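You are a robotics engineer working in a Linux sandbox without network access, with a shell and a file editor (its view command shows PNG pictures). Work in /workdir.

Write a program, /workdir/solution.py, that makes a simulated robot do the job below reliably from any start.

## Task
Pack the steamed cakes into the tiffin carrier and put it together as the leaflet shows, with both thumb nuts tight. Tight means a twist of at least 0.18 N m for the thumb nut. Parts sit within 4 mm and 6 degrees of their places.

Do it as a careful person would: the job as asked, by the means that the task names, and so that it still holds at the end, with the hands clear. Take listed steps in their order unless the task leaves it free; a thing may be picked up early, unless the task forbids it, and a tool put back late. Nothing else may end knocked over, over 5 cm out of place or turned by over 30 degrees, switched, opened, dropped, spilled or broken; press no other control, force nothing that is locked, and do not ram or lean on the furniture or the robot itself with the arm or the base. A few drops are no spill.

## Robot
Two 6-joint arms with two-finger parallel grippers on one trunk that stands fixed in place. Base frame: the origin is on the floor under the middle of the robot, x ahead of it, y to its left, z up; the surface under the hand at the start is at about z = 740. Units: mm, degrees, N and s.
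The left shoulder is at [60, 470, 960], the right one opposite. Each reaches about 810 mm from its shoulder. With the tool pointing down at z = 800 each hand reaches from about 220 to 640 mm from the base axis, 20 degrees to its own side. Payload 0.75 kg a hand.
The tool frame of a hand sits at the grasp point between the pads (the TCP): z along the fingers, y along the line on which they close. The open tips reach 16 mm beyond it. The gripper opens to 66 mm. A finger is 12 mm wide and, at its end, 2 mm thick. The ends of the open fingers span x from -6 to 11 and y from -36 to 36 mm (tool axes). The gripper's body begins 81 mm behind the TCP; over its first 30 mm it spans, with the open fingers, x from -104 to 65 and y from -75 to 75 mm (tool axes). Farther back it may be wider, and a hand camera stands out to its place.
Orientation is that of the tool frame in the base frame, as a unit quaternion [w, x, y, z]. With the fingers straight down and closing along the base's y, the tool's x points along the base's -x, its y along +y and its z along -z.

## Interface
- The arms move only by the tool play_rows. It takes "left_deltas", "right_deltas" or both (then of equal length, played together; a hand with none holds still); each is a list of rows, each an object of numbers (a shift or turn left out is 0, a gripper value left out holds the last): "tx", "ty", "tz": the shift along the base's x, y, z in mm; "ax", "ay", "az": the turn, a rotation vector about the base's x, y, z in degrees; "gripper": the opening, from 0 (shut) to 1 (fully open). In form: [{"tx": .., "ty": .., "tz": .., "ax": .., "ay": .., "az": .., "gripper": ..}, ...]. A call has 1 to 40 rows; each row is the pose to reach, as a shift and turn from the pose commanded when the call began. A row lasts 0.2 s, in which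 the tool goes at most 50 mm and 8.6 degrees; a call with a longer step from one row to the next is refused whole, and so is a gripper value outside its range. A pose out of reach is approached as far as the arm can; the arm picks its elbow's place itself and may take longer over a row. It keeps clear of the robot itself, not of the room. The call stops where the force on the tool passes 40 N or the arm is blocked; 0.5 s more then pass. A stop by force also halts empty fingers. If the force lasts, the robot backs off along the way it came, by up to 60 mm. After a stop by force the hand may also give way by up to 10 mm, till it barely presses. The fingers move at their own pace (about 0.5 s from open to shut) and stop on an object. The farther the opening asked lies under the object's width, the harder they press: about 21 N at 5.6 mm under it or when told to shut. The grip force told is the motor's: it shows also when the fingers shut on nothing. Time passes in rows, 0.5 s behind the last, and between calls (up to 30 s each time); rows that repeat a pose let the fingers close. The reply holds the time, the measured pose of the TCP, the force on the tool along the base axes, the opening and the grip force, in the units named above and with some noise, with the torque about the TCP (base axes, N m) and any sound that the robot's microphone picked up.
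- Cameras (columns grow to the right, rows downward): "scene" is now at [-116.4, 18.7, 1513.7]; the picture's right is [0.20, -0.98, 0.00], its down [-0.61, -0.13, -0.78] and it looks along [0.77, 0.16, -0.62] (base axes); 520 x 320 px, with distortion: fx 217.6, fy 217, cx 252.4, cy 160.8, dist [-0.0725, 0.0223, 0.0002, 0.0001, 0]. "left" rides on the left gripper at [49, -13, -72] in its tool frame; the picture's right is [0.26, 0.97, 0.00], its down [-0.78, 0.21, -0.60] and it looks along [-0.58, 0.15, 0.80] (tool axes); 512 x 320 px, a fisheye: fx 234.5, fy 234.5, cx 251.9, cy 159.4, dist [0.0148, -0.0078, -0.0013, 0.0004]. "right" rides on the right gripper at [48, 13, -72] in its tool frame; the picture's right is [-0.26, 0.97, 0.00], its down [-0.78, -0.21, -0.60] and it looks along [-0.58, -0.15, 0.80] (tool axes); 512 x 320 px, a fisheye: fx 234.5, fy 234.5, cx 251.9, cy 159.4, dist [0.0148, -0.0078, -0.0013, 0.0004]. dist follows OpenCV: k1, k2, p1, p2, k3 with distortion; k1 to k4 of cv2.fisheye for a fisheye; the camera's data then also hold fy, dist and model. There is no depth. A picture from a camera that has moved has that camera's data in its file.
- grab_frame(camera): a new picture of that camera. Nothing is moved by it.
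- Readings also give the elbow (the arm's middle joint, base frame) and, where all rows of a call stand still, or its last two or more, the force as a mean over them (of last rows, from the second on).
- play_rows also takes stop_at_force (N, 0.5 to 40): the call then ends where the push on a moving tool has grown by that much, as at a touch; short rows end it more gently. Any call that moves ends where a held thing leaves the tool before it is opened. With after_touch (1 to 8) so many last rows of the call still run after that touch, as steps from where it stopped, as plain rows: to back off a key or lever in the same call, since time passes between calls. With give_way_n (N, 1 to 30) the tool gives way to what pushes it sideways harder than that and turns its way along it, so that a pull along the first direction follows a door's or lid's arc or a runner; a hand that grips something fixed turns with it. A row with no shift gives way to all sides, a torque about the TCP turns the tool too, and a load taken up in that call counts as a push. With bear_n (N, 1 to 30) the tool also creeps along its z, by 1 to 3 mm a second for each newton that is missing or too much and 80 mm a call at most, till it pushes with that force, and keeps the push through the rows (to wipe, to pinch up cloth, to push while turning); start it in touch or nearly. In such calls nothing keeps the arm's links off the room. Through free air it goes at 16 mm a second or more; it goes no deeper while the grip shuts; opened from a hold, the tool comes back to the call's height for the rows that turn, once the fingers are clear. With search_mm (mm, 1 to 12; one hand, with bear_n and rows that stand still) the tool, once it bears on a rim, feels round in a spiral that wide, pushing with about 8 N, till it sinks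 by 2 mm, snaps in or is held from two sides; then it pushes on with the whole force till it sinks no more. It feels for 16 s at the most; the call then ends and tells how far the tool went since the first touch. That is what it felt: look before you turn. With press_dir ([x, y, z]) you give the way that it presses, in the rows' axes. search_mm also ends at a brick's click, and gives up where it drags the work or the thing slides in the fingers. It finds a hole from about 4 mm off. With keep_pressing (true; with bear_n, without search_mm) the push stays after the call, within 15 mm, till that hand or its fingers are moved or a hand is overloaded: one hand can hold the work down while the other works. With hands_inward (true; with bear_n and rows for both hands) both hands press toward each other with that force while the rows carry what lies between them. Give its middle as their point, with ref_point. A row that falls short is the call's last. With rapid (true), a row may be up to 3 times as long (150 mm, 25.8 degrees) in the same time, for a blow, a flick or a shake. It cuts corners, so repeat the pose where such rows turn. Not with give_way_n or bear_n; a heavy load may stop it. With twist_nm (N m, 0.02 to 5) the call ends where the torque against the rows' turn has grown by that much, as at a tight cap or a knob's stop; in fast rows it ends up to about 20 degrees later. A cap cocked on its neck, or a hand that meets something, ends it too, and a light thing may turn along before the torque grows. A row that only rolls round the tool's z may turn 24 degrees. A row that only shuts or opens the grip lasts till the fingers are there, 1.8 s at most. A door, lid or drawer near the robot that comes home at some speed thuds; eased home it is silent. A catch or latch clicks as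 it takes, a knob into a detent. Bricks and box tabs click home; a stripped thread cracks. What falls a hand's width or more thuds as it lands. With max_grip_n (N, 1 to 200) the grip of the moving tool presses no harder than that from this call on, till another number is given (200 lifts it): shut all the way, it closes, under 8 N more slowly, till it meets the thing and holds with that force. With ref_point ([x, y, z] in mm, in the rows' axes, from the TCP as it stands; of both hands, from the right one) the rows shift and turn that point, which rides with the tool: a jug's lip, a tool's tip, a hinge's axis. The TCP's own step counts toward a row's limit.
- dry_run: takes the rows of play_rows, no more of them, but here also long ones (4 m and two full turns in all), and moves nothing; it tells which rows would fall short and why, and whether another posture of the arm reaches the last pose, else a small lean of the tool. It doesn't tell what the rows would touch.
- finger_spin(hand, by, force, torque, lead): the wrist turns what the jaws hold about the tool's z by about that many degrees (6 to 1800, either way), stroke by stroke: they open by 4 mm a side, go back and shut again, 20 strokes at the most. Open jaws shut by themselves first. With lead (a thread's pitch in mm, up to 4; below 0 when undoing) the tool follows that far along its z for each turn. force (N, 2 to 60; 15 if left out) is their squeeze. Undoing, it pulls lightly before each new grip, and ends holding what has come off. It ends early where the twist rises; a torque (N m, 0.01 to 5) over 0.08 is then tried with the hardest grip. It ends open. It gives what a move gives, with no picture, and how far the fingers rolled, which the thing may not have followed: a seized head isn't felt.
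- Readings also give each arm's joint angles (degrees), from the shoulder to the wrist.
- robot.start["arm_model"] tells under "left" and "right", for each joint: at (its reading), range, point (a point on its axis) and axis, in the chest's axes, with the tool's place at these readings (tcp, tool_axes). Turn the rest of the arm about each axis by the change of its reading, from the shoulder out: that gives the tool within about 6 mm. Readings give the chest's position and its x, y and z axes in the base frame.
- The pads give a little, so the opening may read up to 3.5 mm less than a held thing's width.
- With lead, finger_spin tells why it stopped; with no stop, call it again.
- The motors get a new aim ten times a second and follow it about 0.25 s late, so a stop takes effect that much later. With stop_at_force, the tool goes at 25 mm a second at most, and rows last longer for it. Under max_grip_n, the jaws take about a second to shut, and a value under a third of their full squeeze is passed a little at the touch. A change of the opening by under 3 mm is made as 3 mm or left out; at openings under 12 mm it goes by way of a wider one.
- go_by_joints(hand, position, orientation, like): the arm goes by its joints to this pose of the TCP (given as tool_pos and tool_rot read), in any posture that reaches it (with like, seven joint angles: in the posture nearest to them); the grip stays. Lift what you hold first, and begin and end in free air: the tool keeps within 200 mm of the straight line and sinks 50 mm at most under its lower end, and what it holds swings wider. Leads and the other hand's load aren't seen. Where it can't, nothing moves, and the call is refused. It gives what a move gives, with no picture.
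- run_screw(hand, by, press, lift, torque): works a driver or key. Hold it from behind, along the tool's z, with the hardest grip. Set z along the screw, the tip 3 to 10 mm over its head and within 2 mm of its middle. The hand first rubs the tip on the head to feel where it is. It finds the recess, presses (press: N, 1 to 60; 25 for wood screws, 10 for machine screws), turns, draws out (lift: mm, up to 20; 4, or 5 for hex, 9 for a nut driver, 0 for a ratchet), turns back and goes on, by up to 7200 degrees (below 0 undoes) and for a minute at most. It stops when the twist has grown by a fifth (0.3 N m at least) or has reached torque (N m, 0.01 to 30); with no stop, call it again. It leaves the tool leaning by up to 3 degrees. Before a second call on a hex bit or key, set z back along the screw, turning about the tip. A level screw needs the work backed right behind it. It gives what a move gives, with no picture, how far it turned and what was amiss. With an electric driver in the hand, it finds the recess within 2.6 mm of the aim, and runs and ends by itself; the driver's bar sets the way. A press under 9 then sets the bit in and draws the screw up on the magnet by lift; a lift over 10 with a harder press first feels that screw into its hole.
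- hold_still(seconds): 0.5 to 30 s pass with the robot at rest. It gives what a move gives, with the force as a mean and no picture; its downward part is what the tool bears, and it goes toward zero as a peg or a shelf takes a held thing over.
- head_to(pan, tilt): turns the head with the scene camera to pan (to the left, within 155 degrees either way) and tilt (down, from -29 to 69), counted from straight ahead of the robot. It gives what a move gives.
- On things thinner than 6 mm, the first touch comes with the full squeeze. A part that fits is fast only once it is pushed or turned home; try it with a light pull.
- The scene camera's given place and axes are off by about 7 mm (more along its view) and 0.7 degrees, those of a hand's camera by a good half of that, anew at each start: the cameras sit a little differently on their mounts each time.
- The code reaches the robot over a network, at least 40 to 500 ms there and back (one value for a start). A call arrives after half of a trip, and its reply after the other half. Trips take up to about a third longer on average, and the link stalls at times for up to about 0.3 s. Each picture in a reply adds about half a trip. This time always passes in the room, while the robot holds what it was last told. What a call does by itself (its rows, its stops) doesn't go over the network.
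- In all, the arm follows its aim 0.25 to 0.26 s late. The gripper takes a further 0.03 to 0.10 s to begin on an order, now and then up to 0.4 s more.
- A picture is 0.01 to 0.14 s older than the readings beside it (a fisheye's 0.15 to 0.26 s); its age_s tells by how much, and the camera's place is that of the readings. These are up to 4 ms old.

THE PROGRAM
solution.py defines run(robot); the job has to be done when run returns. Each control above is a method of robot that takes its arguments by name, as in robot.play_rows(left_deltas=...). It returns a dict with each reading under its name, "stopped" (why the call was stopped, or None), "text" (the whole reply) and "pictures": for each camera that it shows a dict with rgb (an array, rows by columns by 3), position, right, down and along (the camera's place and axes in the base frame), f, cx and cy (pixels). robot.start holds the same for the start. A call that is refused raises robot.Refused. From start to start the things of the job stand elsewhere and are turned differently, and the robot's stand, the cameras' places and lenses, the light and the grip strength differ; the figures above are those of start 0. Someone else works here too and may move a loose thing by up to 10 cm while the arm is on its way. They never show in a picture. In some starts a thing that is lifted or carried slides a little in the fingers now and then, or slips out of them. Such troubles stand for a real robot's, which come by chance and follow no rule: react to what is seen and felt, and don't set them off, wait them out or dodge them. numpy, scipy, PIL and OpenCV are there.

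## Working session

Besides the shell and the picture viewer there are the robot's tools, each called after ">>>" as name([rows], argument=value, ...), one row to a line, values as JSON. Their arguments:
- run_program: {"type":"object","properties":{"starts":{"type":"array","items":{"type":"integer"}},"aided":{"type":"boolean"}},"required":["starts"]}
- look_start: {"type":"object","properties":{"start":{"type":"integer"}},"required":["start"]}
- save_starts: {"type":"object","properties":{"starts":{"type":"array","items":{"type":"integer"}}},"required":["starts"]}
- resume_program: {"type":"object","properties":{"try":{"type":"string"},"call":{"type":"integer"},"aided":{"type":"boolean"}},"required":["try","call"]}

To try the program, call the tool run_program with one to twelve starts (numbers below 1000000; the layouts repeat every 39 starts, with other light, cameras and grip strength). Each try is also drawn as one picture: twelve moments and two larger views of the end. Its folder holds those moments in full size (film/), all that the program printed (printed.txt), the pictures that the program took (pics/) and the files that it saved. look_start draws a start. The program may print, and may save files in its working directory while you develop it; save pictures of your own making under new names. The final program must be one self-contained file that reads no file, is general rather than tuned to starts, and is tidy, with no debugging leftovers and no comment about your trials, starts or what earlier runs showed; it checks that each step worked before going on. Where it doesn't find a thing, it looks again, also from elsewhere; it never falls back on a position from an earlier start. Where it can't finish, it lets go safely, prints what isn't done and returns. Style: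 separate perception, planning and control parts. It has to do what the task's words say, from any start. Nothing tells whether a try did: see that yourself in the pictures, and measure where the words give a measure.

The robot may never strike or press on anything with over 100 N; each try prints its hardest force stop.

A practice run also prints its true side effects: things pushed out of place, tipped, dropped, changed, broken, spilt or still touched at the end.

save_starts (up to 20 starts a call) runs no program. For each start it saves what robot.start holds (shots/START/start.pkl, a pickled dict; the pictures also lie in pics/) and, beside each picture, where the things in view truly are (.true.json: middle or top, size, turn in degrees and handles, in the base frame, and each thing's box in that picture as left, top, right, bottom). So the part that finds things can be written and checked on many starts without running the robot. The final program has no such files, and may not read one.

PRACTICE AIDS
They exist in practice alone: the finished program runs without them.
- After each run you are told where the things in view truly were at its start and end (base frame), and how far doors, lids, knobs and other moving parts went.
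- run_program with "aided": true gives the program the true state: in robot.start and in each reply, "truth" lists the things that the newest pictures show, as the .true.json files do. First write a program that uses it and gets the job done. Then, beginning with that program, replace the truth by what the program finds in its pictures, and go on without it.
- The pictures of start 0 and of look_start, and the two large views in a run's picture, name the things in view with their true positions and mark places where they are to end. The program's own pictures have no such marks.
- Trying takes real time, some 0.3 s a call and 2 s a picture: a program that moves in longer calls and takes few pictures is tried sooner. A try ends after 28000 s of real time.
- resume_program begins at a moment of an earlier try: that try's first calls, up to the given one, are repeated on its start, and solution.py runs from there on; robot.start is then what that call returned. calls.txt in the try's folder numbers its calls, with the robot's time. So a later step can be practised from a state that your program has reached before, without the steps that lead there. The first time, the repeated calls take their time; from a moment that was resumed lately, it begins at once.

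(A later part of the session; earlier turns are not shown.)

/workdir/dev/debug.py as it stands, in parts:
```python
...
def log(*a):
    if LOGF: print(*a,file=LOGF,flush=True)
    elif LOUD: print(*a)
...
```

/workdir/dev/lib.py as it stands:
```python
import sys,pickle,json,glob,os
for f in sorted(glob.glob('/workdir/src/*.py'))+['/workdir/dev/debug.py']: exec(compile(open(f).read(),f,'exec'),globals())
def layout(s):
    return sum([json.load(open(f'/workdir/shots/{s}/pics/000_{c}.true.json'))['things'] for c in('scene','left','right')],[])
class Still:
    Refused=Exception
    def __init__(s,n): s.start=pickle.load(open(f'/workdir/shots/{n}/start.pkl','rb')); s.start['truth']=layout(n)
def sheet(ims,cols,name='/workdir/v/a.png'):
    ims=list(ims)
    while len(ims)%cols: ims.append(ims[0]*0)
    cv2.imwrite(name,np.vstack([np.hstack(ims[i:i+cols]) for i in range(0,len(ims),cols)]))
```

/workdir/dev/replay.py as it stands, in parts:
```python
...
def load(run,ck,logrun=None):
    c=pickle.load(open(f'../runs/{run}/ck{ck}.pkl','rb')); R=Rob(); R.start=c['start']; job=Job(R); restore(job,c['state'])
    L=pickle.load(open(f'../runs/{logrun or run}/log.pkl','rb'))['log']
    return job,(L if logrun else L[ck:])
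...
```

```bash
cd /workdir && cat src/d_view.py
```

```text
# ======================================================================================
# Perception: pictures, and fitting the shapes to them
# ======================================================================================

MEAN_COLOUR = np.array([entry[:3] for entry in COLOURS.values()], float)
COLOUR_SPREAD = [entry[3] for entry in COLOURS.values()]
MISFIT = 9.0


def camera_pose(picture):
    """Where the robot reads its camera to be; z runs along the view."""
    axes = np.column_stack([picture[name] for name in ("right", "down", "along")])
    return pose(picture["position"], Rotation.from_matrix(axes).as_matrix())


class View:
    """One picture with its lens, and the estimated pose of the camera that took it."""

    def __init__(self, picture, camera):
        self.raw = np.asarray(picture["rgb"], np.float32)
        self.image = self.raw
        self.focal = np.array([picture["f"], picture.get("fy", picture["f"])])
        self.middle = np.array([picture["cx"], picture["cy"]])
        self.fisheye = picture.get("model") == "fisheye"
        dist = np.r_[picture.get("dist", []), np.zeros(5)]
        self.dist = dist[:4] if self.fisheye else dist[[0, 1, 4]]
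        self.camera = camera
        self.grid = np.dstack(np.meshgrid(*map(np.arange, self.raw.shape[1::-1])))
        self.free = np.ones(self.raw.shape[:2], bool)
        self.misfits = {}

    @property
    def pose(self):
        return self.camera.pose

    def bent(self, x):
        return x * (1 + sum(k * x ** (2 * i + 2) for i, k in enumerate(self.dist)))

    def project_local(self, points):
        side = np.maximum(np.hypot(points[..., 0], points[..., 1]), 1e-9)
        angle = np.minimum(np.arctan2(side, points[..., 2]), 1.45 if self.fisheye else 1.15)
        radius = self.bent(angle if self.fisheye else np.tan(angle))
        return points[..., :2] * (radius / side)[..., None] * self.focal + self.middle

    def project(self, points):
        return self.project_local(apply(inverse(self.pose), points))

    def rays(self, pixels):
        """Directions in the base frame."""
        flat = (np.asarray(pixels, float) - self.middle) / self.focal
        radius = np.maximum(norm(flat, axis=-1), 1e-9)
        x = radius.copy()
        for _ in range(8):
            x += radius - self.bent(x)
        angle = x if self.fisheye else np.arctan(x)
        local = np.concatenate([flat * (np.sin(angle) / radius)[..., None], np.cos(angle)[..., None]], -1)
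        return local @ self.pose[:3, :3].T

    def on_plane(self, pixels, z):
        rays = self.rays(pixels)
        return self.pose[:3, 3] + rays * ((z - self.pose[2, 3]) / np.minimum(rays[..., 2:], -1e-3))

    def inside(self, pixels, margin=2):
        size = np.array(self.raw.shape[1::-1])
        ok = ((pixels >= margin) & (pixels <= size - 1 - margin)).all(-1)
        return ok & (norm(pixels - self.middle, axis=-1) < 250 - margin) if self.fisheye else ok

    def shows(self, pixels, margin=2):
        """Whether the pixels lie in the picture and clear of the robot."""
        ok = self.inside(pixels, margin)
        index = np.where(ok[..., None], np.rint(pixels), 0).astype(int)
        return ok & self.free[index[..., 1], index[..., 0]]

    def sample(self, pixels, image=None):
        image = self.image if image is None else image
        flat = pixels.reshape(-1, 2).astype(np.float32)
        padded = np.vstack([flat, np.zeros((256 - len(flat) % 256, 2), np.float32)]).reshape(-1, 256, 2)
        values = cv2.remap(image, padded, None, cv2.INTER_LINEAR, borderMode=cv2.BORDER_REPLICATE)
        return values.reshape((-1,) + image.shape[2:])[:len(flat)].reshape(pixels.shape[:-1] + image.shape[2:])

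    def misfit(self, material):
        """How badly the colour of each pixel suits a material, from 0 to MISFIT."""
        if material not in self.misfits:
            colour, spread = MEAN_COLOUR[material], COLOUR_SPREAD[material]
            along = np.maximum(self.image @ np.float32(unit(colour)), 1)
            off = np.maximum((self.image ** 2).sum(2) - along ** 2, 0)
            value = off / (((0.04 + 0.08 * spread) * along) ** 2 + 16) + (np.log(along / norm(colour)) / (spread + 0.15)) ** 2
            self.misfits[material] = np.minimum(value, 3 if material == MATERIAL["unknown"] else MISFIT)
        return self.misfits[material]

    def misfit_at(self, pixels, materials):
        """The same for an array of pixels, with one material for each entry along its last axis."""
        result = np.zeros(pixels.shape[:-1])
        for material in np.unique(materials):
            result[..., materials == material] = self.sample(pixels[..., materials == material, :], self.misfit(material))
        return result

    def hide(self, outlines, margin):
        """Marks the pixels behind some convex bodies, each given by points on it."""
        covered = np.zeros(self.free.shape, np.uint8)
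        for points in outlines:
            local = apply(inverse(self.pose), points)
            if (local[:, 2] > 0).sum() > 2:
                pixels = np.rint(self.project_local(local[local[:, 2] > 0])).astype(np.int32)
                cv2.fillConvexPoly(covered, cv2.convexHull(pixels), 1)
        self.free &= cv2.dilate(covered, np.ones((2 * margin + 1,) * 2, np.uint8)) == 0


def cast(things, eye, rays):
    """Per ray: the distance to the first thing, that thing's index and the material."""
    depth = np.full(len(rays), np.inf)
    owner = np.full(len(rays), -1)
    material = np.full(len(rays), MATERIAL["unknown"])
    for index, thing in enumerate(things):
        at = thing.pose
        local_eye, local_rays = apply(inverse(at), eye), rays @ at[:3, :3]
        for solid in thing.solids:
            to_centre = solid.centre - local_eye
            grazing = to_centre @ to_centre - solid.reach ** 2
            near = np.flatnonzero(local_rays @ to_centre > (np.sqrt(grazing) if grazing > 0 else -np.inf))
            if len(near):
                distance, hit = solid.cast(local_eye, local_rays[near])
                first = distance < depth[near]
                near = near[first]
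                depth[near], owner[near], material[near] = distance[first], index, hit[first]
    return depth, owner, material


def visible_edges(view, things, chosen, spacing=3.0):
    """Edge points of the chosen things that should show, with the materials on both sides."""
    eye = view.pose[:3, 3]
    parts = []
    for thing in chosen:
        index, at = things.index(thing), thing.pose
        edges = [solid.edges(apply(inverse(at), eye)) for solid in thing.solids]
        piece = np.repeat(np.arange(len(edges)), [len(points) for points, _ in edges])
        local, steps = (np.vstack(part) for part in zip(*edges))
        pixels = view.project(apply(at, local))
        tangent = view.project(apply(at, local + steps)) - pixels
        travelled = np.cumsum(np.minimum(norm(tangent, axis=1), spacing)) // spacing
        keep = np.flatnonzero((np.diff(travelled, prepend=-1) > 0) & view.shows(pixels, 4))
        parts.append((np.full(len(keep), index), 20 * index + piece[keep], local[keep], pixels[keep],
                      unit(tangent[keep] @ [[0, 1], [-1, 0]]), norm(apply(at, local[keep]) - eye, axis=1)))
    owner, piece, local, pixels, normal, distance = (np.concatenate(part) for part in zip(*parts))
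    probes = pixels + np.array([-0.9, 0.9, -3.2, 3.2])[:, None, None] * normal
    depth, hit, material = (a.reshape(4, -1) for a in cast(things, eye, view.rays(probes.reshape(-1, 2))))
    depth, mine, slack = depth[:2] - distance, hit[:2] == owner, 3 + 0.035 * distance
    keep = (mine & (np.abs(depth) < 3 * slack)).any(0) & (material[0] != material[1])
    keep &= (depth.max(0) > -0.4 * slack) & (mine | (depth > -0.3 * slack)).all(0) & (depth.min(0) > -3 * slack)
    shades = np.einsum("knc,nc->kn", MEAN_COLOUR[material], CONTRAST[material[0], material[1]])
    keep &= np.maximum(shades[0] - shades[2], shades[3] - shades[1]) <= 0.7 * (shades[1] - shades[0])
    return dict(owner=owner[keep], piece=piece[keep], local=local[keep], pixels=pixels[keep], normal=normal[keep],
                material=material[:2].T[keep])


def match_edges(view, edges, reach):
    """Finds each edge along its normal; gives the offsets and how clear the finds are."""
    offsets = np.arange(-reach - 2, reach + 2.1, 0.5)
    normal = edges["normal"]
    tangent = normal @ [[0, 1], [-1, 0]]
    line = edges["pixels"][:, None] + offsets[:, None] * normal[:, None]
    profile = sum(view.sample(line + k * tangent[:, None]) for k in (-1, 0, 1)) / 3
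    step = (profile[:, 6:] + profile[:, 5:-1] + profile[:, 4:-2] - profile[:, 2:-4] - profile[:, 1:-5] - profile[:, :-6]) / 3
    offsets, line = offsets[3:-3], line[:, 3:-3]
    first, second = edges["material"].T
    expected = CONTRAST[first, second]
    signed = np.einsum("nlc,nc->nl", step, expected)
    strength = np.where(expected.any(1)[:, None], signed, norm(step, axis=2)) * view.shows(line, 3)
    inner = strength[:, 1:-1]
    peak = (inner >= strength[:, :-2]) & (inner > strength[:, 2:]) & (inner > 5)
    score = np.where(peak, np.sqrt(np.abs(inner)) * np.exp(-0.5 * (offsets[1:-1] / (0.7 * reach)) ** 2), 0)
    rows, best = np.arange(len(score)), score.argmax(1) + 1
    before, at, after = (strength[rows, best + k] for k in (-1, 0, 1))
    fine = 0.25 * (before - after) / np.minimum(before - 2 * at + after, -1e-6)
    return offsets[best] + np.clip(fine, -0.5, 0.5), np.where(score.max(1) > 0, np.clip(at / 30, 0, 1), 0)


def contrast_table():
    """For each pair of materials, the colour direction that tells them apart best."""
    scatter = [np.outer(colour, colour) * spread ** 2 + np.eye(3) * 14 ** 2 for *colour, spread in COLOURS.values()]
    table = np.zeros((len(scatter), len(scatter), 3))
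    for i, j in itertools.permutations(range(len(scatter)), 2):
        if MATERIAL["unknown"] not in (i, j) or MATERIAL["robot"] in (i, j):
            both = scatter[i] + scatter[j]
            table[i, j] = unit(np.linalg.solve(0.25 * both + np.eye(3) * 15 ** 2, MEAN_COLOUR[j] - MEAN_COLOUR[i]))
    return table


CONTRAST = contrast_table()


def edge_maps(view, edges, reach):
    """For each edge point, a map of how much the picture around it looks like that edge."""
    smooth = cv2.GaussianBlur(view.image, (0, 0), 0.8)
    slopes = np.dstack([cv2.Sobel(smooth, cv2.CV_32F, 1, 0), cv2.Sobel(smooth, cv2.CV_32F, 0, 1)]) / 8
    slopes /= norm(slopes, axis=2, keepdims=True) + 4
    seen = view.shows(view.grid)
    padded = np.pad(slopes * seen[..., None], ((reach, reach), (reach, reach), (0, 0)))
    hidden = np.pad(~seen, reach, constant_values=True)
    maps = []
    for (u, v), normal, pair in zip(np.rint(edges["pixels"]).astype(int), edges["normal"], edges["material"]):
        window = np.s_[v:v + 2 * reach + 1, u:u + 2 * reach + 1]
        across = padded[window][..., :3] * np.float32(normal[0]) + padded[window][..., 3:] * np.float32(normal[1])
        expected = CONTRAST[tuple(pair)].astype(np.float32)
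        likeness = np.maximum(across @ expected, 0) ** 2 if expected.any() else 0.6 * (across ** 2).sum(2)
        maps.append(np.where(hidden[window], 0.12, likeness))
    return np.array(maps, np.float32)
```

```bash
cd /workdir && for s in 0 3 8 13; do echo "#### $s"; grep -E '^==|SITS|SOUND|stopped:|PRINT' runs/019_start$s/log.txt | grep -v 'torque' | cut -c1-170 | awk '/^==/{printf "%s ", $NF; next} {print ""; print}' ; done | cut -c1-200 | grep -v '^$' | head -120
```

```text
#### 0
t=0 t=25 
   SITS green pan off [1.4 1.3 0.7] tilt 0.1 true[5 5 1] tilt 0/0 dyaw -0
t=69 t=100 
   SITS green cake off [0.  0.5 1.3] tilt 1.7 true[4 6 2] tilt 2/0
t=133 
   SITS green cake off [ 0.2 -1.2  0.6] tilt 2.8 true[3 5 2] tilt 3/0
t=213 
PRINT Trying again: the yellow pan does not sit right.
   SITS yellow pan off [-0.9  0.8  0.8] tilt 0.2 true[3 6 1] tilt 0/0 dyaw 1
t=328 
   SITS brown cake off [ 1.3  0.9 -0.6] tilt 1.1 true[3 5 1] tilt 1/0
t=364 
   SITS brown cake off [-0.1 -0.2 -0.6] tilt 1.8 true[4 5 1] tilt 2/0
t=439 
PRINT Trying again: the pink pan does not sit right.
   SITS pink pan off [0.1 2.2 0.6] tilt 0.3 true[3 5 1] tilt 0/0 dyaw 0
t=515 
   SITS pink cake off [ 0.2  0.8 -0.7] tilt 1.4 true[4 5 0] tilt 2/0
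t=546 
   SITS pink cake off [ 1.3 -1.3  0.2] tilt 1.3 true[4 5 1] tilt 1/0
t=584 
   SITS cover off [0.5 1.6 0. ] tilt 0.8 true[4 5 0] tilt 1/0 dyaw 1
t=631 
   SITS handle off [0.2 1.8 0.6] tilt 0.1 true[3 6 1] tilt 0/0 dyaw -0
t=662 t=862 
PRINT Trying again: the nut does not go on the rods.
PRINT Trying again: the carrier is not where it was.
t=1422 
PRINT The carrier is packed and put together, and both thumb nuts are tight.
PRINT robot 1696s real 3255s cpu 132s calls 942 haul(-15,135,-0) reach535 gc/r:11 yp/r:11 bc/r:10 nut/l:6
#### 3
t=0 t=24 
  [18] stopped: stopped in row 4 (left hand): the held thing left the tool; the commanded pose is now the measured one
PRINT Trying again: the left arm was stopped: stopped in row 4 (left hand): the held thing left the tool; the commanded pose is now the measured one.
   SITS green pan off [-1.1  0.2  0.8] tilt 0.1 true[8 4 1] tilt 0/0 dyaw 0
t=122 t=155 
   SITS green cake off [ 1.  -0.4  0.5] tilt 2.1 true[10  3  1] tilt 2/0
t=190 
   SITS green cake off [-0.8  0.9  0.3] tilt 1.7 true[9 1 1] tilt 2/0
t=276 
   SITS yellow pan off [ 0.2 -0.5  0.7] tilt 0.3 true[9 0 1] tilt 0/0 dyaw -1
t=349 
   SITS brown cake off [ 0.7 -0.8 -0.2] tilt 1.5 true[9 0 0] tilt 2/0
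t=387 
   SITS brown cake off [ 0.5 -1.   0. ] tilt 2.7 true[ 9 -1  0] tilt 3/0
t=457 
   SITS pink pan off [-0.9 -0.6  0.4] tilt 0.2 true[9 0 0] tilt 0/0 dyaw -1
t=495 
   SITS pink cake off [ 0.1 -0.6 -0.3] tilt 1.4 true[8 0 0] tilt 1/0
t=532 
   SITS pink cake off [-0.5  0.1 -0.7] tilt 3.8 true[ 9 -2  0] tilt 4/0
t=614 
   SITS cover off [-1.2 -1.2 -0.3] tilt 0.5 true[8 0 0] tilt 1/0 dyaw -0
t=662 
   SITS handle off [1.3 0.3 0.7] tilt 3.2 true[9 0 0] tilt 3/4 dyaw -1
t=697 t=929 t=1121 
PRINT The carrier is packed and put together, and both thumb nuts are tight.
PRINT robot 1323s real 2535s cpu 84s calls 661 haul(15,210,0) reach533 gc/r:10 yp/r:9 bc/r:9 pc/r:9
#### 8
t=0 t=45 
   SITS green pan off [-1.2  0.8  0.5] tilt 0.4 true[-1  3  0] tilt 0/0 dyaw -0
t=81 t=162 
   SITS green cake off [ 0.4 -0.5  0.7] tilt 2.4 true[0 2 1] tilt 3/0
t=191 
   SITS green cake off [-1.  -0.1  1.4] tilt 1.3 true[0 2 2] tilt 1/0
t=262 
   SITS yellow pan off [-0.6 -0.1  0.1] tilt 0.1 true[0 3 0] tilt 0/0 dyaw 0
t=331 
   SITS brown cake off [1.4 0.4 0. ] tilt 2.2 true[0 2 0] tilt 2/0
t=364 
   SITS brown cake off [ 0.9 -0.2 -0.9] tilt 2.8 true[0 2 0] tilt 3/0
t=422 
   SITS pink pan off [-1.   0.9 -0.4] tilt 0.2 true[-1  3  0] tilt 0/0 dyaw 0
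t=452 
   SITS pink cake off [-0.  -0.9 -0.5] tilt 1.1 true[0 3 0] tilt 1/0
t=479 
   SITS pink cake off [-0.9  0.6  0.1] tilt 2.4 true[-1  3  0] tilt 2/0
t=545 
PRINT Trying again: the cover does not sit right.
   SITS cover off [-0.3 -0.8 -0.9] tilt 0.4 true[ 0  3 -1] tilt 0/0 dyaw 0
t=659 
   SITS handle off [0.3 0.1 0.4] tilt 0.8 true[0 3 0] tilt 1/0 dyaw -1
t=688 t=888 t=1067 
PRINT The carrier is packed and put together, and both thumb nuts are tight.
PRINT robot 1178s real 2176s cpu 94s calls 693 pp/l:10 pc/l:7 haul(-30,345,-0) reach521 gc/r:9 yp/r:15 bc/r:8 pc/r:8
#### 13
t=0 t=28 
   SITS green pan off [-0.2  0.2  0.6] tilt 0.3 true[0 0 1] tilt 0/0 dyaw 1
t=73 t=109 
   SITS green cake off [0.1 0.2 0.1] tilt 0.9 true[-2 -1  1] tilt 1/0
t=145 
   SITS green cake off [-0.5 -0.9 -0.1] tilt 0.9 true[-1  1  1] tilt 1/0
t=234 
   SITS yellow pan off [-1.1 -0.1  0.8] tilt 0.4 true[-2  1  1] tilt 0/0 dyaw 1
t=314 
   SITS brown cake off [ 0.9  0.9 -0. ] tilt 1.8 true[-3  1  1] tilt 2/0
t=355 
   SITS brown cake off [ 0.7 -0.4  0.4] tilt 2.8 true[-2  2  1] tilt 3/0
t=432 
   SITS pink pan off [-1.2 -0.3  0.9] tilt 0.3 true[-3  2  1] tilt 0/0 dyaw 1
t=470 
   SITS pink cake off [-1.1  0.3  0.3] tilt 2.7 true[-2  1  1] tilt 3/0
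t=510 
   SITS pink cake off [ 0.2 -0.3 -0.6] tilt 0.7 true[-1  1  0] tilt 1/0
t=586 
PRINT Trying again: the cover does not sit right.
   SITS cover off [-0.  -0.3  0.3] tilt 0.2 true[-1  1  0] tilt 0/0 dyaw 1
t=706 
   SITS handle off [-0.5 -0.   1. ] tilt 0.5 true[-3  2  1] tilt 0/0 dyaw 1
t=741 t=886 t=1138 
PRINT The carrier is packed and put together, and both thumb nuts are tight.
PRINT robot 1483s real 2665s cpu 90s calls 687 haul(15,150,0) reach528 gc/r:9 yp/r:8 bc/r:8 pc/r:8
```

```bash
cd /workdir && for s in 0 13; do echo "#### $s"; sed -n '/== tighten/,$p' runs/019_start$s/log.txt | grep -E 'STROKE|enter|PRINT' | cut -c1-150; done
```

```text
#### 0
  -- __enter__ [804]
   STROKE 49 stop False aside False twist 0.30 q6 -87.0 [(930.0, -134.0), (930.0, 23.0)]
   STROKE 6 stop True aside False twist 0.30 q6 -44.0 [(930.0, -137.0), (930.0, 23.0)]
   STROKE 49 stop False aside False twist 0.30 q6 -86.9 [(930.0, -138.0), (930.0, 23.0)]
   STROKE 49 stop False aside False twist 0.30 q6 -87.3 [(930.0, -140.0), (930.0, 23.0)]
   STROKE 11 stop True aside False twist 0.30 q6 -49.7 [(930.0, -140.0), (930.0, 23.0)]
   STROKE 49 stop False aside False twist 0.30 q6 -87.6 [(930.0, -141.0), (930.0, 23.0)]
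   STROKE 39 stop True aside False twist 0.12 q6 -57.5 [(930.0, -141.0), (930.0, 23.0)]
   STROKE 28 stop True aside True twist 0.26 q6 -65.7 [(930.0, -142.0), (930.0, 23.0)]
   STROKE 14 stop True aside False twist 0.26 q6 -52.1 [(930.0, -142.0), (930.0, 23.0)]
  -- __enter__ [861]
   STROKE 49 stop False aside False twist 0.30 q6 -105.7 [(930.0, -142.0), (930.0, -5.0)]
   STROKE 48 stop True aside False twist 0.30 q6 -104.0 [(930.0, -142.0), (930.0, -45.0)]
   STROKE 7 stop True aside False twist 0.30 q6 -62.4 [(930.0, -142.0), (930.0, -48.0)]
  -- __enter__ [883]
   STROKE 49 stop False aside False twist 0.30 q6 -87.1 [(930.0, -143.0), (930.0, -48.0)]
   STROKE 13 stop True aside False twist 0.30 q6 -51.7 [(930.0, -143.0), (930.0, -48.0)]
   STROKE 49 stop False aside False twist 0.30 q6 -87.3 [(930.0, -143.0), (930.0, -48.0)]
   STROKE 49 stop False aside False twist 0.30 q6 -87.4 [(930.0, -144.0), (930.0, -48.0)]
   STROKE 33 stop True aside True twist 0.30 q6 -71.1 [(930.0, -144.0), (930.0, -48.0)]
   STROKE 49 stop False aside True twist 0.30 q6 -87.4 [(930.0, -145.0), (930.0, -49.0)]
   STROKE 41 stop True aside False twist 0.12 q6 -59.6 [(930.0, -145.0), (930.0, -49.0)]
   STROKE 30 stop True aside False twist 0.26 q6 -67.9 [(930.0, -145.0), (930.0, -49.0)]
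   STROKE 15 stop True aside False twist 0.26 q6 -53.4 [(930.0, -145.0), (930.0, -48.0)]
PRINT The carrier is packed and put together, and both thumb nuts are tight.
PRINT robot 1696s real 3255s cpu 132s calls 942 haul(-15,135,-0) reach535 gc/r:11 yp/r:11 bc/r:10 nut/l:6
#### 13
  -- __enter__ [533]
   STROKE 49 stop False aside False twist 0.30 q6 -88.1 [(934.0, -8.0), (930.0, -33.0)]
   STROKE 41 stop True aside True twist 0.30 q6 -80.3 [(934.0, -8.0), (930.0, -41.0)]
   STROKE 21 stop True aside True twist 0.30 q6 -60.4 [(934.0, -8.0), (930.0, -44.0)]
  -- __enter__ [558]
   STROKE 49 stop False aside False twist 0.30 q6 -105.8 [(934.0, -52.0), (930.0, -44.0)]
   STROKE 50 stop False aside False twist 0.30 q6 -105.5 [(934.0, -97.0), (930.0, -44.0)]
   STROKE 49 stop False aside False twist 0.30 q6 -105.4 [(933.0, -141.0), (930.0, -44.0)]
   STROKE 49 stop False aside False twist 0.30 q6 -105.8 [(933.0, 173.0), (930.0, -44.0)]
   STROKE 49 stop False aside False twist 0.30 q6 -105.7 [(933.0, 129.0), (930.0, -44.0)]
   STROKE 49 stop False aside False twist 0.30 q6 -105.4 [(933.0, 84.0), (930.0, -44.0)]
   STROKE 89 stop True aside False twist 0.12 q6 -124.9 [(932.0, 90.0), (930.0, -42.0)]
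   STROKE 49 stop False aside False twist 0.26 q6 -105.8 [(932.0, 41.0), (930.0, -42.0)]
   STROKE 49 stop False aside False twist 0.26 q6 -104.8 [(932.0, -5.0), (930.0, -42.0)]
   STROKE 50 stop False aside False twist 0.26 q6 -104.6 [(932.0, -50.0), (930.0, -42.0)]
   STROKE 50 stop False aside False twist 0.26 q6 -104.6 [(932.0, -95.0), (930.0, -41.0)]
   STROKE 49 stop False aside False twist 0.26 q6 -104.5 [(931.0, -140.0), (930.0, -41.0)]
   STROKE 49 stop False aside False twist 0.26 q6 -104.4 [(931.0, 176.0), (930.0, -41.0)]
   STROKE 65 stop True aside True twist 0.12 q6 -100.4 [(931.0, 49.0), (930.0, -41.0)]
   STROKE 6 stop True aside False twist 0.22 q6 -60.9 [(931.0, 43.0), (930.0, -41.0)]
   STROKE 5 stop True aside False twist 0.22 q6 -60.5 [(931.0, 43.0), (930.0, -41.0)]
  -- __enter__ [665]
   STROKE 22 stop True aside False twist 0.30 q6 -60.9 [(931.0, 43.0), (930.0, -42.0)]
   STROKE 20 stop True aside True twist 0.30 q6 -59.7 [(931.0, 43.0), (930.0, -42.0)]
PRINT The carrier is packed and put together, and both thumb nuts are tight.
PRINT robot 1483s real 2665s cpu 90s calls 687 haul(15,150,0) reach528 gc/r:9 yp/r:8 bc/r:8 pc/r:8
```

```bash
cd /workdir && cat dev/tr.py; cat > dev/tq.py <<'E'
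import pickle,sys,numpy as np
d=pickle.load(open(f'runs/{sys.argv[1]}/log.pkl','rb')); a0=int(sys.argv[2]); a1=int(sys.argv[3]) if len(sys.argv)>3 else 10**9
nuts=None
for n,(k,a,r) in enumerate(d['log'],1):
    if r.get('truth'): nuts=[(x['centre'][2],x['yaw']) for x in r['truth'] if 'nut' in x['name']]
    if a0<=n<=a1 and k=='play_rows':
        rows=a.get('left_deltas') or []
        if rows and abs(rows[-1].get('az',0))>5 and abs(rows[-1].get('tx',0))<1e-6:
            print(n,'roll %4.0f'%rows[-1]['az'],'tw',a.get('twist_nm'),'T',r['left_torque'],'F',r['left_ft_force'],'gap',r['left_finger_gap'],'gf',r['left_grip_force'],'q6',r['left_joint angles'][-1],(r['stopped'] or '')[-60:] and 'STOP')
E
python3 dev/tq.py 019_start0 804 | cut -c1-150 | awk 'NR<=44'; python3 - <<'E'
import pickle
d=pickle.load(open('/workdir/runs/019_start0/log.pkl','rb'))
for n,(k,a,r) in enumerate(d['log'],1):
    if n>804 and r.get('stopped'): print(n,r['text']); break
E
```

```text
from lib import *
np.set_printoptions(precision=2)
# tr.py rundir first last [offset]: call by call
d=pickle.load(open(glob.glob(f'../runs/{sys.argv[1]}')[0]+'/log.pkl','rb')); off=int(sys.argv[4]) if len(sys.argv)>4 else 0
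for i,(k,a,r) in enumerate(d['log'],1+off):
    if int(sys.argv[2])<=i<=int(sys.argv[3]) and k!='grab_frame':
        rows=a.get('left_deltas') or [{}]; last=np.array([rows[-1].get(c,0) for c in('tx','ty','tz','ax','ay','az')])
        print(i,k[:6],len(rows),last.round(1),rows[-1].get('gripper',''),{x:v for x,v in a.items() if 'deltas' not in x} or '','->',np.array(r['left_tool_pos']),np.delete(r['left_joint angles'],2),'F',np.array(r['left_ft_force']),'T',np.array(r['left_torque']),r['left_finger_gap'],(r['stopped'] or '')[27:60])
810 roll   25 tw None T [0.08, -0.01, -0.08] F [1.5, -1.1, -0.4] gap 33.3 gf 0.1 q6 -38.0 
812 roll  -50 tw 0.3 T [-0.2, -0.17, 0.38] F [-11.1, 5.2, -0.4] gap 23.3 gf 20.8 q6 -86.4 
815 roll   49 tw None T [0.02, -0.1, -0.06] F [-4.6, 1.2, -1.8] gap 33.3 gf 0.0 q6 -38.4 
817 roll  -50 tw 0.3 T [-0.04, 0.0, -0.07] F [1.2, -1.6, 2.7] gap 23.3 gf 20.7 q6 -44.2 STOP
820 roll    7 tw None T [0.07, 0.01, -0.1] F [1.4, -0.2, -0.1] gap 33.3 gf 0.1 q6 -37.8 
822 roll  -50 tw 0.3 T [-0.04, -0.12, 0.24] F [0.0, 1.2, 3.4] gap 22.9 gf 20.5 q6 -86.3 
826 roll   25 tw None T [-0.05, -0.02, -0.04] F [-6.4, 3.0, -2.8] gap 32.9 gf 0.0 q6 -38.2 
828 roll  -50 tw 0.3 T [0.05, 0.17, 0.25] F [-6.7, 4.1, -0.3] gap 22.6 gf 20.9 q6 -86.6 
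832 roll   25 tw None T [-0.05, -0.07, -0.06] F [3.0, -1.8, -0.7] gap 32.6 gf 0.0 q6 -38.6 
834 roll  -50 tw 0.3 T [-0.05, -0.03, 0.01] F [3.1, -1.2, 1.8] gap 23.7 gf 21.7 q6 -49.7 STOP
837 roll   12 tw None T [0.07, 0.0, -0.06] F [-5.1, 2.8, -1.0] gap 33.7 gf 0.0 q6 -38.4 
839 roll  -50 tw 0.3 T [0.02, 0.13, 0.21] F [3.6, -0.8, 2.0] gap 22.6 gf 21.5 q6 -87.0 
843 roll   45 tw None T [-0.05, 0.01, -0.1] F [-5.1, 2.8, -2.1] gap 32.6 gf 0.1 q6 -18.8 
845 roll  -90 tw 0.12 T [0.01, -0.11, -0.13] F [-6.1, 4.0, -1.1] gap 23.7 gf 20.7 q6 -57.6 STOP
848 roll   20 tw None T [0.0, 0.09, -0.08] F [4.8, -1.4, 0.6] gap 33.7 gf 0.1 q6 -38.1 
850 roll  -50 tw 0.26 T [-0.07, -0.03, -0.16] F [5.2, -1.4, 3.1] gap 23.3 gf 20.8 q6 -66.0 STOP
855 roll   25 tw None T [0.07, 0.03, -0.07] F [7.4, -2.8, 2.2] gap 33.3 gf 0.0 q6 -38.0 
857 roll  -50 tw 0.26 T [-0.02, -0.13, -0.05] F [-9.0, 4.1, -0.5] gap 23.7 gf 21.0 q6 -52.1 STOP
867 roll   25 tw None T [0.01, -0.1, -0.08] F [0.5, 0.9, 0.2] gap 33.7 gf 0.0 q6 -57.0 
869 roll  -50 tw 0.3 T [-0.09, 0.07, 0.24] F [3.1, -1.2, 0.7] gap 23.3 gf 20.4 q6 -105.6 
872 roll   51 tw None T [0.08, 0.06, -0.11] F [0.2, 0.0, 0.1] gap 33.3 gf 0.2 q6 -56.2 
874 roll  -50 tw 0.3 T [-0.14, 0.0, -0.06] F [4.4, -0.5, 2.9] gap 23.3 gf 21.4 q6 -104.3 STOP
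877 roll   49 tw None T [0.02, -0.06, -0.12] F [1.8, -0.5, -0.1] gap 33.3 gf 0.1 q6 -55.6 
879 roll  -50 tw 0.3 T [-0.09, 0.06, -0.16] F [0.5, 0.3, -1.3] gap 23.3 gf 20.7 q6 -62.6 STOP
889 roll   25 tw None T [0.05, 0.06, -0.09] F [0.9, 1.1, -0.6] gap 33.3 gf 0.0 q6 -38.0 
891 roll  -50 tw 0.3 T [0.17, 0.18, 0.24] F [3.2, 0.7, 1.4] gap 22.6 gf 21.5 q6 -86.9 
895 roll   25 tw None T [0.09, 0.02, -0.12] F [8.4, -3.5, 1.3] gap 33.7 gf 0.1 q6 -38.7 
897 roll  -50 tw 0.3 T [0.03, 0.14, -0.1] F [3.1, -1.2, 2.1] gap 23.7 gf 20.8 q6 -51.9 STOP
900 roll   14 tw None T [0.04, -0.1, -0.08] F [0.2, -0.6, 0.3] gap 33.7 gf 0.1 q6 -38.1 
902 roll  -50 tw 0.3 T [-0.02, 0.09, 0.2] F [3.0, 1.2, 1.9] gap 22.6 gf 21.0 q6 -87.0 
905 roll   50 tw None T [0.02, -0.09, -0.09] F [-8.2, 3.9, -1.3] gap 32.6 gf 0.1 q6 -38.6 
907 roll  -50 tw 0.3 T [-0.01, 0.13, 0.26] F [5.5, 0.1, 3.0] gap 22.9 gf 21.2 q6 -87.1 
910 roll   50 tw None T [0.06, 0.02, -0.04] F [7.7, -3.5, 0.3] gap 32.6 gf 0.0 q6 -38.5 
912 roll  -50 tw 0.3 T [-0.07, 0.05, -0.24] F [4.7, -1.6, 2.9] gap 23.7 gf 20.8 q6 -71.3 STOP
916 roll   25 tw None T [0.05, -0.04, -0.07] F [6.1, -3.4, -0.5] gap 33.7 gf 0.0 q6 -38.5 
918 roll  -50 tw 0.3 T [0.06, 0.22, 0.18] F [-1.5, 2.2, -0.3] gap 22.9 gf 20.5 q6 -87.2 
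923 roll   45 tw None T [0.0, -0.03, -0.09] F [1.6, -2.1, 0.4] gap 32.6 gf 0.1 q6 -18.9 
925 roll  -90 tw 0.12 T [-0.03, -0.11, -0.13] F [-0.1, 1.7, 3.0] gap 23.7 gf 20.6 q6 -59.9 STOP
928 roll   22 tw None T [-0.04, -0.06, -0.09] F [0.5, 0.9, -0.9] gap 33.7 gf 0.1 q6 -38.3 
930 roll  -50 tw 0.26 T [-0.08, -0.08, -0.14] F [3.5, -1.4, 1.9] gap 22.9 gf 21.3 q6 -68.2 STOP
935 roll   25 tw None T [0.02, -0.01, -0.08] F [7.8, -2.9, 1.2] gap 32.9 gf 0.1 q6 -38.3 
937 roll  -50 tw 0.26 T [0.02, 0.18, -0.11] F [2.8, -1.4, 1.8] gap 23.3 gf 20.2 q6 -53.6 STOP
817 time_s: 1444.1
left_tool_pos: [539.4, 224.5, 944.7]
left_tool_rot: [0.006, 0.568, 0.822, -0.043]
left_ft_force: [1.2, -1.6, 2.7]
left_torque: [-0.04, 0.0, -0.07]
left_finger_gap: 23.3
left_grip_force: 20.7
left_joint angles: [25.3, 40.1, 0.0, 51.4, 5.0, 88.7, -44.2]
left_elbow: [276.0, 367.8, 1150.9]
right_tool_pos: [323.2, -470.6, 1032.5]
right_tool_rot: [-0.022, 0.076, 0.997, 0.005]
right_ft_force: [-0.4, 0.3, -0.3]
right_torque: [-0.01, -0.01, 0.03]
right_finger_gap: 47.7
right_grip_force: 0.0
right_joint angles: [-0.7, -16.2, 0.0, 112.4, 0.8, 86.3, 7.9]
right_elbow: [33.9, -470.2, 1265.0]
left joints allow a turn about the tool's z of: [130.0, -210.0]
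chest position: [-0.0, 0.1, 960.1]
chest axes: [[1.0, 0.0, 0.0001], [0.0, 1.0, 0.0], [-0.0001, 0.0, 1.0]]
head pan, tilt: [11.7, 38.4]
stopped in row 4 (left hand): the torque grew by the amount asked; the commanded pose is now the measured one
```

```bash
cd /workdir && cat dev/om.py; cd dev; python3 om.py 019:0 2 0.75 693 722 671 235; for s in 0 3 8 13; do python3 tq.py 2>/dev/null; cd ..; python3 dev/tq.py 019_start$s 0 | grep 'tw 0' | awk '{for(i=1;i<=NF;i++) if($i=="gf") s+=$(i+1); n++} END{print s/n, n}'; cd dev; done
```

```text
import sys,cv2,numpy as np,glob
# om.py run_start cols scale numbers... : overlays (o) or raw pictures (p prefix); crop with CROP=x0,y0,x1,y1
import os
r,_,st=sys.argv[1].partition(':')
d=glob.glob(f'/workdir/runs/{int(r):03d}_start{st or "*"}')[0]; cols=int(sys.argv[2]); s=float(sys.argv[3]); ims=[]
crop=[int(v) for v in os.environ.get('CROP','0,0,512,320').split(',')]
for n in sys.argv[4:]:
    f=glob.glob(f'{d}/pics/{int(n[1:]):03d}_*.png')[0] if n[0]=='p' else f'{d}/o{int(n):04d}.jpg'
    im=cv2.imread(f); k=im.shape[0]//320; im=im[k*crop[1]:k*crop[3],k*crop[0]:k*crop[2]]
    im=cv2.resize(im,(int((crop[2]-crop[0])*s),int((crop[3]-crop[1])*s)),interpolation=cv2.INTER_AREA if k>s else cv2.INTER_CUBIC)
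    cv2.putText(im,n,(5,18),0,0.6,(0,0,255),2); ims.append(im)
while len(ims)%cols: ims.append(np.zeros_like(ims[0]))
cv2.imwrite('/workdir/v/a.png',np.vstack([np.hstack(ims[i:i+cols]) for i in range(0,len(ims),cols)]))
20.9514 70
25.9466 58
22.9222 54
21.0683 60
```

View /workdir/v/a.png

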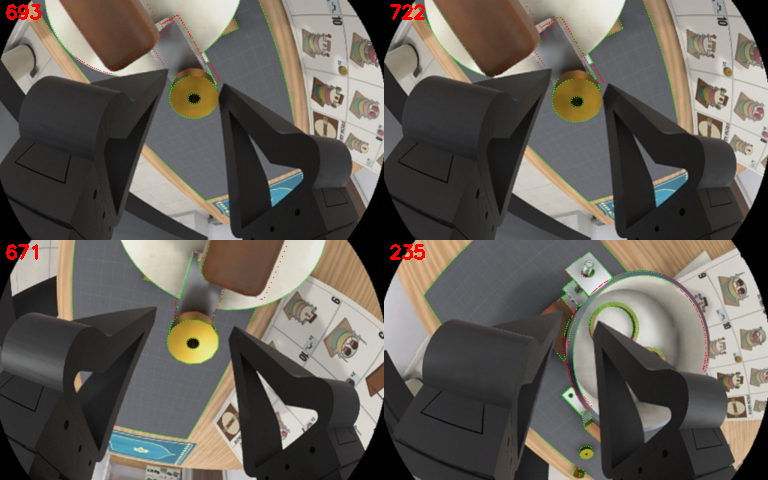

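```bash
cd /workdir && for s in 8 13; do echo "### $s"; sed -n '/== put the cover/,/== put the carr\|== put the handle/p' runs/019_start$s/log.txt | sed 's/ axis \[[^]]*\]//; s/look [0-9.]*s//; s/dyaw/dy/g' | cut -c1-175 | sed -n '/-- fit/,$p' | head -42; done; echo; sed -n '/== put the green pan/,/SITS/p' runs/019_start3/log.txt | sed 's/ axis \[[^]]*\]//; s/look [0-9.]*s//; s/dyaw/dy/g' | cut -c1-175 | head -20
```

```text
### 8
  -- fit [302]
  [306] t=584  frame 0 0.00 true[-1  3  0] tilt 0/0 dy -0; cover 285 0.63 true[-1  3  1] tilt 1/1 dy 1; 
     in hand [-6.5 -0.2 21.2] gap 20.7 rel [ -2.    0.3 205.8] yaw -1.4 tilt 1.1 F [-1.0, 0.7, -1.7]
  [308] t=586  frame 0 0.00 true[-1  3  0] tilt 0/0 dy -0; cover 286 0.67 true[0 2 0] tilt 0/1 dy -0; 
     in hand [-6.5  0.  21.6] gap 20.7 rel [ -1.7   0.3 192.5] yaw -0.1 tilt 0.2 F [-0.7, 0.3, -1.0]
   settled [-0.6  0.3 -1.1 -0.   0.2 -0.1]
  [312] t=591  frame 22 0.41 true[-1  3  0] tilt 0/0 dy -0; cover 283 0.80 true[-1  2  0] tilt 1/2 dy -0; 
     in hand [-6.8  0.2 22.4] gap 20.7 rel [ -0.3   0.  177. ] yaw -0.2 tilt 0.7 F [2.7, -0.5, 0.7]
   THREADED
  [314] t=593  frame 22 0.55 true[0 3 0] tilt 0/0 dy -0; cover 280 0.80 true[-1  3 -1] tilt 0/1 dy 0; 
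     in hand [-6.9  0.3 22.7] gap 20.7 rel [ -1.   -0.1 170.2] yaw 0.2 tilt 0.2 F [-2.6, -0.6, -1.4]
   settled [ 0.1  0.   0.1 -0.   0.   0. ]
  [318] t=598  frame 22 0.64 true[3 4 0] tilt 0/0 dy 4; cover 203 0.73 true[-3  4 -2] tilt 2/4 dy 2; 
PRINT Trying again: the cover does not sit right.
  PLAN cover [567.2 421.8 917.2] yaw -90.1 tilt 2.0 left pick -> seat [570.9 421.4 915. ] yaw -88.5 tilt 0.0 cost 2.5 lean 2>0 (0.1s)
  [321] t=607  cover 272 0.86 true[ 0  3 -1] tilt 4/4 dy 0; BAD [('pink pan', 50, 0.04)]
   settled [ 0.4 -0.   2.3 -0.  -0.1  0.2]
   TAKE cover True gap 21.0
  [325] t=614  cover 292 0.90 true[ 0  3 -1] tilt 4/4 dy -0; 
     in hand [ 3.3  0.2 25.1] gap 21.0
  PLAN cover [568.1 420.3 947.6] yaw -92.0 tilt 4.5 left held -> seat [572.2 421.4 915. ] yaw -89.2 tilt 0.0 cost 0.7 lean 4>1 (0.0s)
  -- fit [325]
  [327] t=615  frame 12 0.50 true[4 4 0] tilt 0/0 dy 3; cover 290 0.89 true[ 0  3 -2] tilt 0/0 dy -0; 
     in hand [ 3.3  0.1 25.1] gap 21.0 rel [ -0.5   0.9 203.3] yaw -0.1 tilt 0.3 F [10.2, -0.3, 2.0]
  [329] t=618  frame 41 0.73 true[-2  4  0] tilt 0/0 dy 1; cover 289 0.88 true[ 0  3 -1] tilt 0/0 dy -0; 
     in hand [ 3.3  0.  25. ] gap 21.0 rel [ -0.4   6.4 193.9] yaw 1.4 tilt 0.1 F [2.7, -0.4, -1.8]
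   settled [-0.4 -0.1 -0.5  0.1  0.1  0.5]
  [332] t=622  frame 22 0.27 true[-2  4  0] tilt 0/0 dy 1; cover 289 0.77 true[ 1  4 -2] tilt 2/3 dy -0; 
     in hand [ 3.2  1.  24.9] gap 21.3 rel [ -0.5   0.9 181.1] yaw 0.4 tilt 1.8 F [8.8, -1.7, 4.1]
   THREADED
  [334] t=624  frame 66 0.53 true[-2  4  0] tilt 0/0 dy 1; cover 282 0.90 true[ 1  3 -2] tilt 6/6 dy 0; 
     in hand [ 3.3  1.7 23.9] gap 21.6 rel [  0.    0.7 177.7] yaw 1.2 tilt 5.6 F [-4.9, 0.3, 0.5]
   settled [-0.1 -4.2  1.2 -0.5  0.  -0.2]
  [339] t=632  frame inf 1.00 true[-1  4  0] tilt 0/0 dy 1; cover 267 0.88 true[ 0  3 -1] tilt 12/12 dy 0; 
     FOUND frame [567.  420.9 749. ] yaw -91.3 tilt 0.0 true[-1  4  0] tilt 0/0 dy 1
  PLAN cover [566.9 420.6 926. ] yaw -90.0 tilt 11.8 left pick -> seat [567.  420.9 915. ] yaw -91.3 tilt 0.0 cost 1.7 lean 12>0 (0.1s)
  [341] t=637  cover 276 0.87 true[ 0  3 -1] tilt 12/12 dy 0; 
   settled [-1.5 -0.1 -0.6 -0.   0.2  0. ]
   TAKE cover True gap 21.0
  [345] t=642  cover 259 0.86 true[ 0  3 -1] tilt 11/11 dy 0; 
     in hand [ 1.1 -0.1 22.6] gap 21.0
  PLAN cover [566.  421.2 954.2] yaw -89.9 tilt 11.3 left held -> seat [567.3 420.8 915. ] yaw -91.5 tilt 0.0 cost 1.1 lean 11>1 (0.0s)
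### 13
  -- fit [263]
  [267] t=628  frame 0 0.00 true[-2  1  0] tilt 0/0 dy 1; cover 254 0.92 true[-3  2  1] tilt 0/1 dy 1; 
     in hand [-4.6  0.3 21.7] gap 20.8 rel [  0.4  -1.  203.9] yaw 0.2 tilt 0.1 F [-4.0, 1.2, -2.6]
  [269] t=631  frame 0 0.00 true[-2  1  0] tilt 0/0 dy 1; cover 251 0.92 true[-2  2  0] tilt 0/1 dy 1; 
     in hand [-4.6  0.2 21.7] gap 20.8 rel [  0.1   1.3 194.3] yaw 0.2 tilt 0.2 F [1.1, -0.2, -1.5]
   settled [ 0.1  0.5 -0.3 -0.1  0.1  0.1]
  [273] t=638  frame 14 0.64 true[-2  1  0] tilt 0/0 dy 1; cover 241 0.91 true[-2  2  1] tilt 6/7 dy 1; 
     in hand [-6.2  0.2 20.8] gap 20.8 rel [ -2.1   0.8 180.1] yaw -1.5 tilt 5.9 F [0.0, -0.5, -0.8]
  [275] t=640  frame 13 1.00 true[-2  1  0] tilt 0/0 dy 1; cover 254 0.92 true[-2  2  1] tilt 6/7 dy 1; 
     in hand [-6.1  0.1 20.9] gap 20.8 rel [ -2.    0.7 189.9] yaw -1.3 tilt 6.3 F [0.2, -1.2, -2.7]
   settled [ 0.4 -0.2 -1.6 -0.1  0.   0.2]
  [278] t=646  frame 26 0.35 true[-2  1  0] tilt 0/0 dy 1; cover 241 0.89 true[-2  2  1] tilt 6/6 dy 0; 
     in hand [-6.8 -0.2 20.4] gap 21.0 rel [ -0.2   0.9 180.6] yaw -1.6 tilt 5.7 F [-0.4, -0.7, -1.0]
  [280] t=650  frame 8 1.00 true[-2  1  0] tilt 0/0 dy 1; cover 258 0.88 true[-2  2  0] tilt 6/6 dy 1; 
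     in hand [-6.6 -0.3 20.6] gap 21.0 rel [ -1.    2.  193.1] yaw -1.1 tilt 6.0 F [1.6, 0.1, -2.6]
   settled [ 0.3 -0.7  1.  -0.2 -0.2 -0. ]
  [283] t=658  frame 12 0.67 true[-2  1  0] tilt 0/0 dy 1; cover 259 0.90 true[-1  2  0] tilt 1/1 dy 1; 
     in hand [-6.5 -0.1 20.6] gap 20.8 rel [  0.2   0.6 181. ] yaw -0.1 tilt 0.7 F [3.1, -0.5, -0.2]
   THREADED
  [285] t=660  frame 17 0.53 true[-2  1  0] tilt 0/0 dy 1; cover 254 0.89 true[-1  2  1] tilt 0/1 dy 1; 
     in hand [-6.5 -0.1 20.7] gap 20.8 rel [ -1.2   0.6 173.5] yaw 0.0 tilt 0.1 F [-0.9, -1.0, -1.1]
   settled [-0.4 -0.3  0.  -0.2  0.2  0.1]
  [289] t=668  frame 23 0.61 true[1 2 0] tilt 0/0 dy 3; cover 228 0.83 true[-2  1  0] tilt 1/0 dy 1; 
PRINT Trying again: the cover does not sit right.
  PLAN cover [509.8 273.3 915. ] yaw -89.9 tilt 0.9 left pick -> seat [514. 275. 915.] yaw -87.9 tilt 0.0 cost 2.8 lean 1>0 (0.1s)
  [291] t=676  cover 278 0.88 true[-2  1  0] tilt 1/0 dy 1; BAD [('pink pan', 38, 0.26)]
   settled [-0.3  0.7  1.   0.1  0.   0.2]
   TAKE cover True gap 20.8
  [295] t=683  cover 301 0.89 true[-2  2  1] tilt 0/0 dy 1; 
     in hand [ 2.8  0.2 24. ] gap 20.8
  PLAN cover [509.7 273.7 944.6] yaw -90.1 tilt 0.3 left held -> seat [514.1 275.  915. ] yaw -87.9 tilt 0.0 cost 0.9 lean 0>1 (0.0s)
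  -- fit [295]
  [297] t=686  frame 24 0.92 true[-1  1  0] tilt 0/0 dy 0; cover 299 0.86 true[-2  1  1] tilt 0/0 dy 1; 
     in hand [ 2.8  0.2 24. ] gap 20.8 rel [  1.1   2.9 206.2] yaw 3.0 tilt 0.1 F [4.5, -2.5, 0.5]
  [299] t=690  frame 29 0.90 true[-2  1  0] tilt 0/0 dy 1; cover 300 0.88 true[-2  1  1] tilt 1/0 dy 1; 
     in hand [ 2.8  0.2 23.9] gap 20.8 rel [ -0.3   0.3 188.8] yaw -0.8 tilt 0.6 F [-1.8, 0.9, -3.9]
   settled [-1.1  0.6 -1.5  0.2  0.2 -0. ]
  [303] t=696  frame 65 0.75 true[-2  1  0] tilt 0/0 dy 1; cover 292 0.87 true[-2  2  1] tilt 0/1 dy 1; 
     in hand [ 2.8  0.3 24. ] gap 20.8 rel [  0.7   1.6 178.7] yaw -0.0 tilt 0.4 F [7.0, -3.3, 1.4]
   THREADED
  [305] t=699  frame 91 0.75 true[-2  1  0] tilt 0/0 dy 1; cover 281 0.89 true[-1  1  1] tilt 0/0 dy 1; 
     in hand [ 2.8  0.3 24.1] gap 20.8 rel [ -0.6  -0.2 170. ] yaw -0.0 tilt 0.2 F [1.9, 0.6, -2.0]

== put the green pan on the frame [8] t=24
  PLAN green pan [582.5 398.7 749. ] yaw -91.4 tilt 0.0 left pick -> seat [551.7 180.7 765. ] yaw 88.5 tilt 0.0 cost 2.8 lean 30>30 (0.1s)
  [11] t=35  green pan 614 0.90 true[8 4 0] tilt 0/0 dy -0; 
   TAKE green pan False gap 30.0
  PLAN green pan [554.7 409.3 749. ] yaw -88.3 tilt 0.0 left pick -> seat [552.2 180.2 765. ] yaw 88.6 tilt 0.0 cost 2.1 lean 30>30 (0.1s)
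  [13] t=38  green pan 700 0.91 true[8 4 0] tilt 0/0 dy -0; 
   settled [-1.1  0.2 -0.5  0.   0.3 -0.2]
   TAKE green pan True gap 4.8
  [17] t=44  green pan 592 0.92 true[8 4 0] tilt 1/1 dy -0; 
     in hand [-19.1  59.8  37.1] gap 4.8
  PLAN green pan [551.9 412.4 775.9] yaw -86.0 tilt 0.8 left held -> seat [552.4 179.9 765. ] yaw -91.4 tilt 0.0 cost 0.7 lean 30>29 (0.0s)
  -- fit [17]
  [18] stopped: stopped in row 4 (left hand): the held thing left the tool; the commanded pose is now the measured one
PRINT Trying again: the left arm was stopped: stopped in row 4 (left hand): the held thing left the tool; the commanded pose is now the measured one.
  [22] t=55  BAD [('green cake', 33, 0.36)]
  [24] t=59  
  [26] t=64  
  [28] t=67  
  [30] t=74  
  [32] t=78  
```

```bash
cd /workdir/dev; python3 om.py 019:8 3 0.8 308 312 318 329 332 339; cp ../v/a.png ../v/b.png; python3 om.py 019:13 3 0.8 269 273 289; python3 -c "
import cv2,numpy as np; cv2.imwrite('../v/a.png',np.vstack([cv2.imread('../v/b.png'),cv2.imread('../v/a.png')]))"
```

```text
(no output)
```

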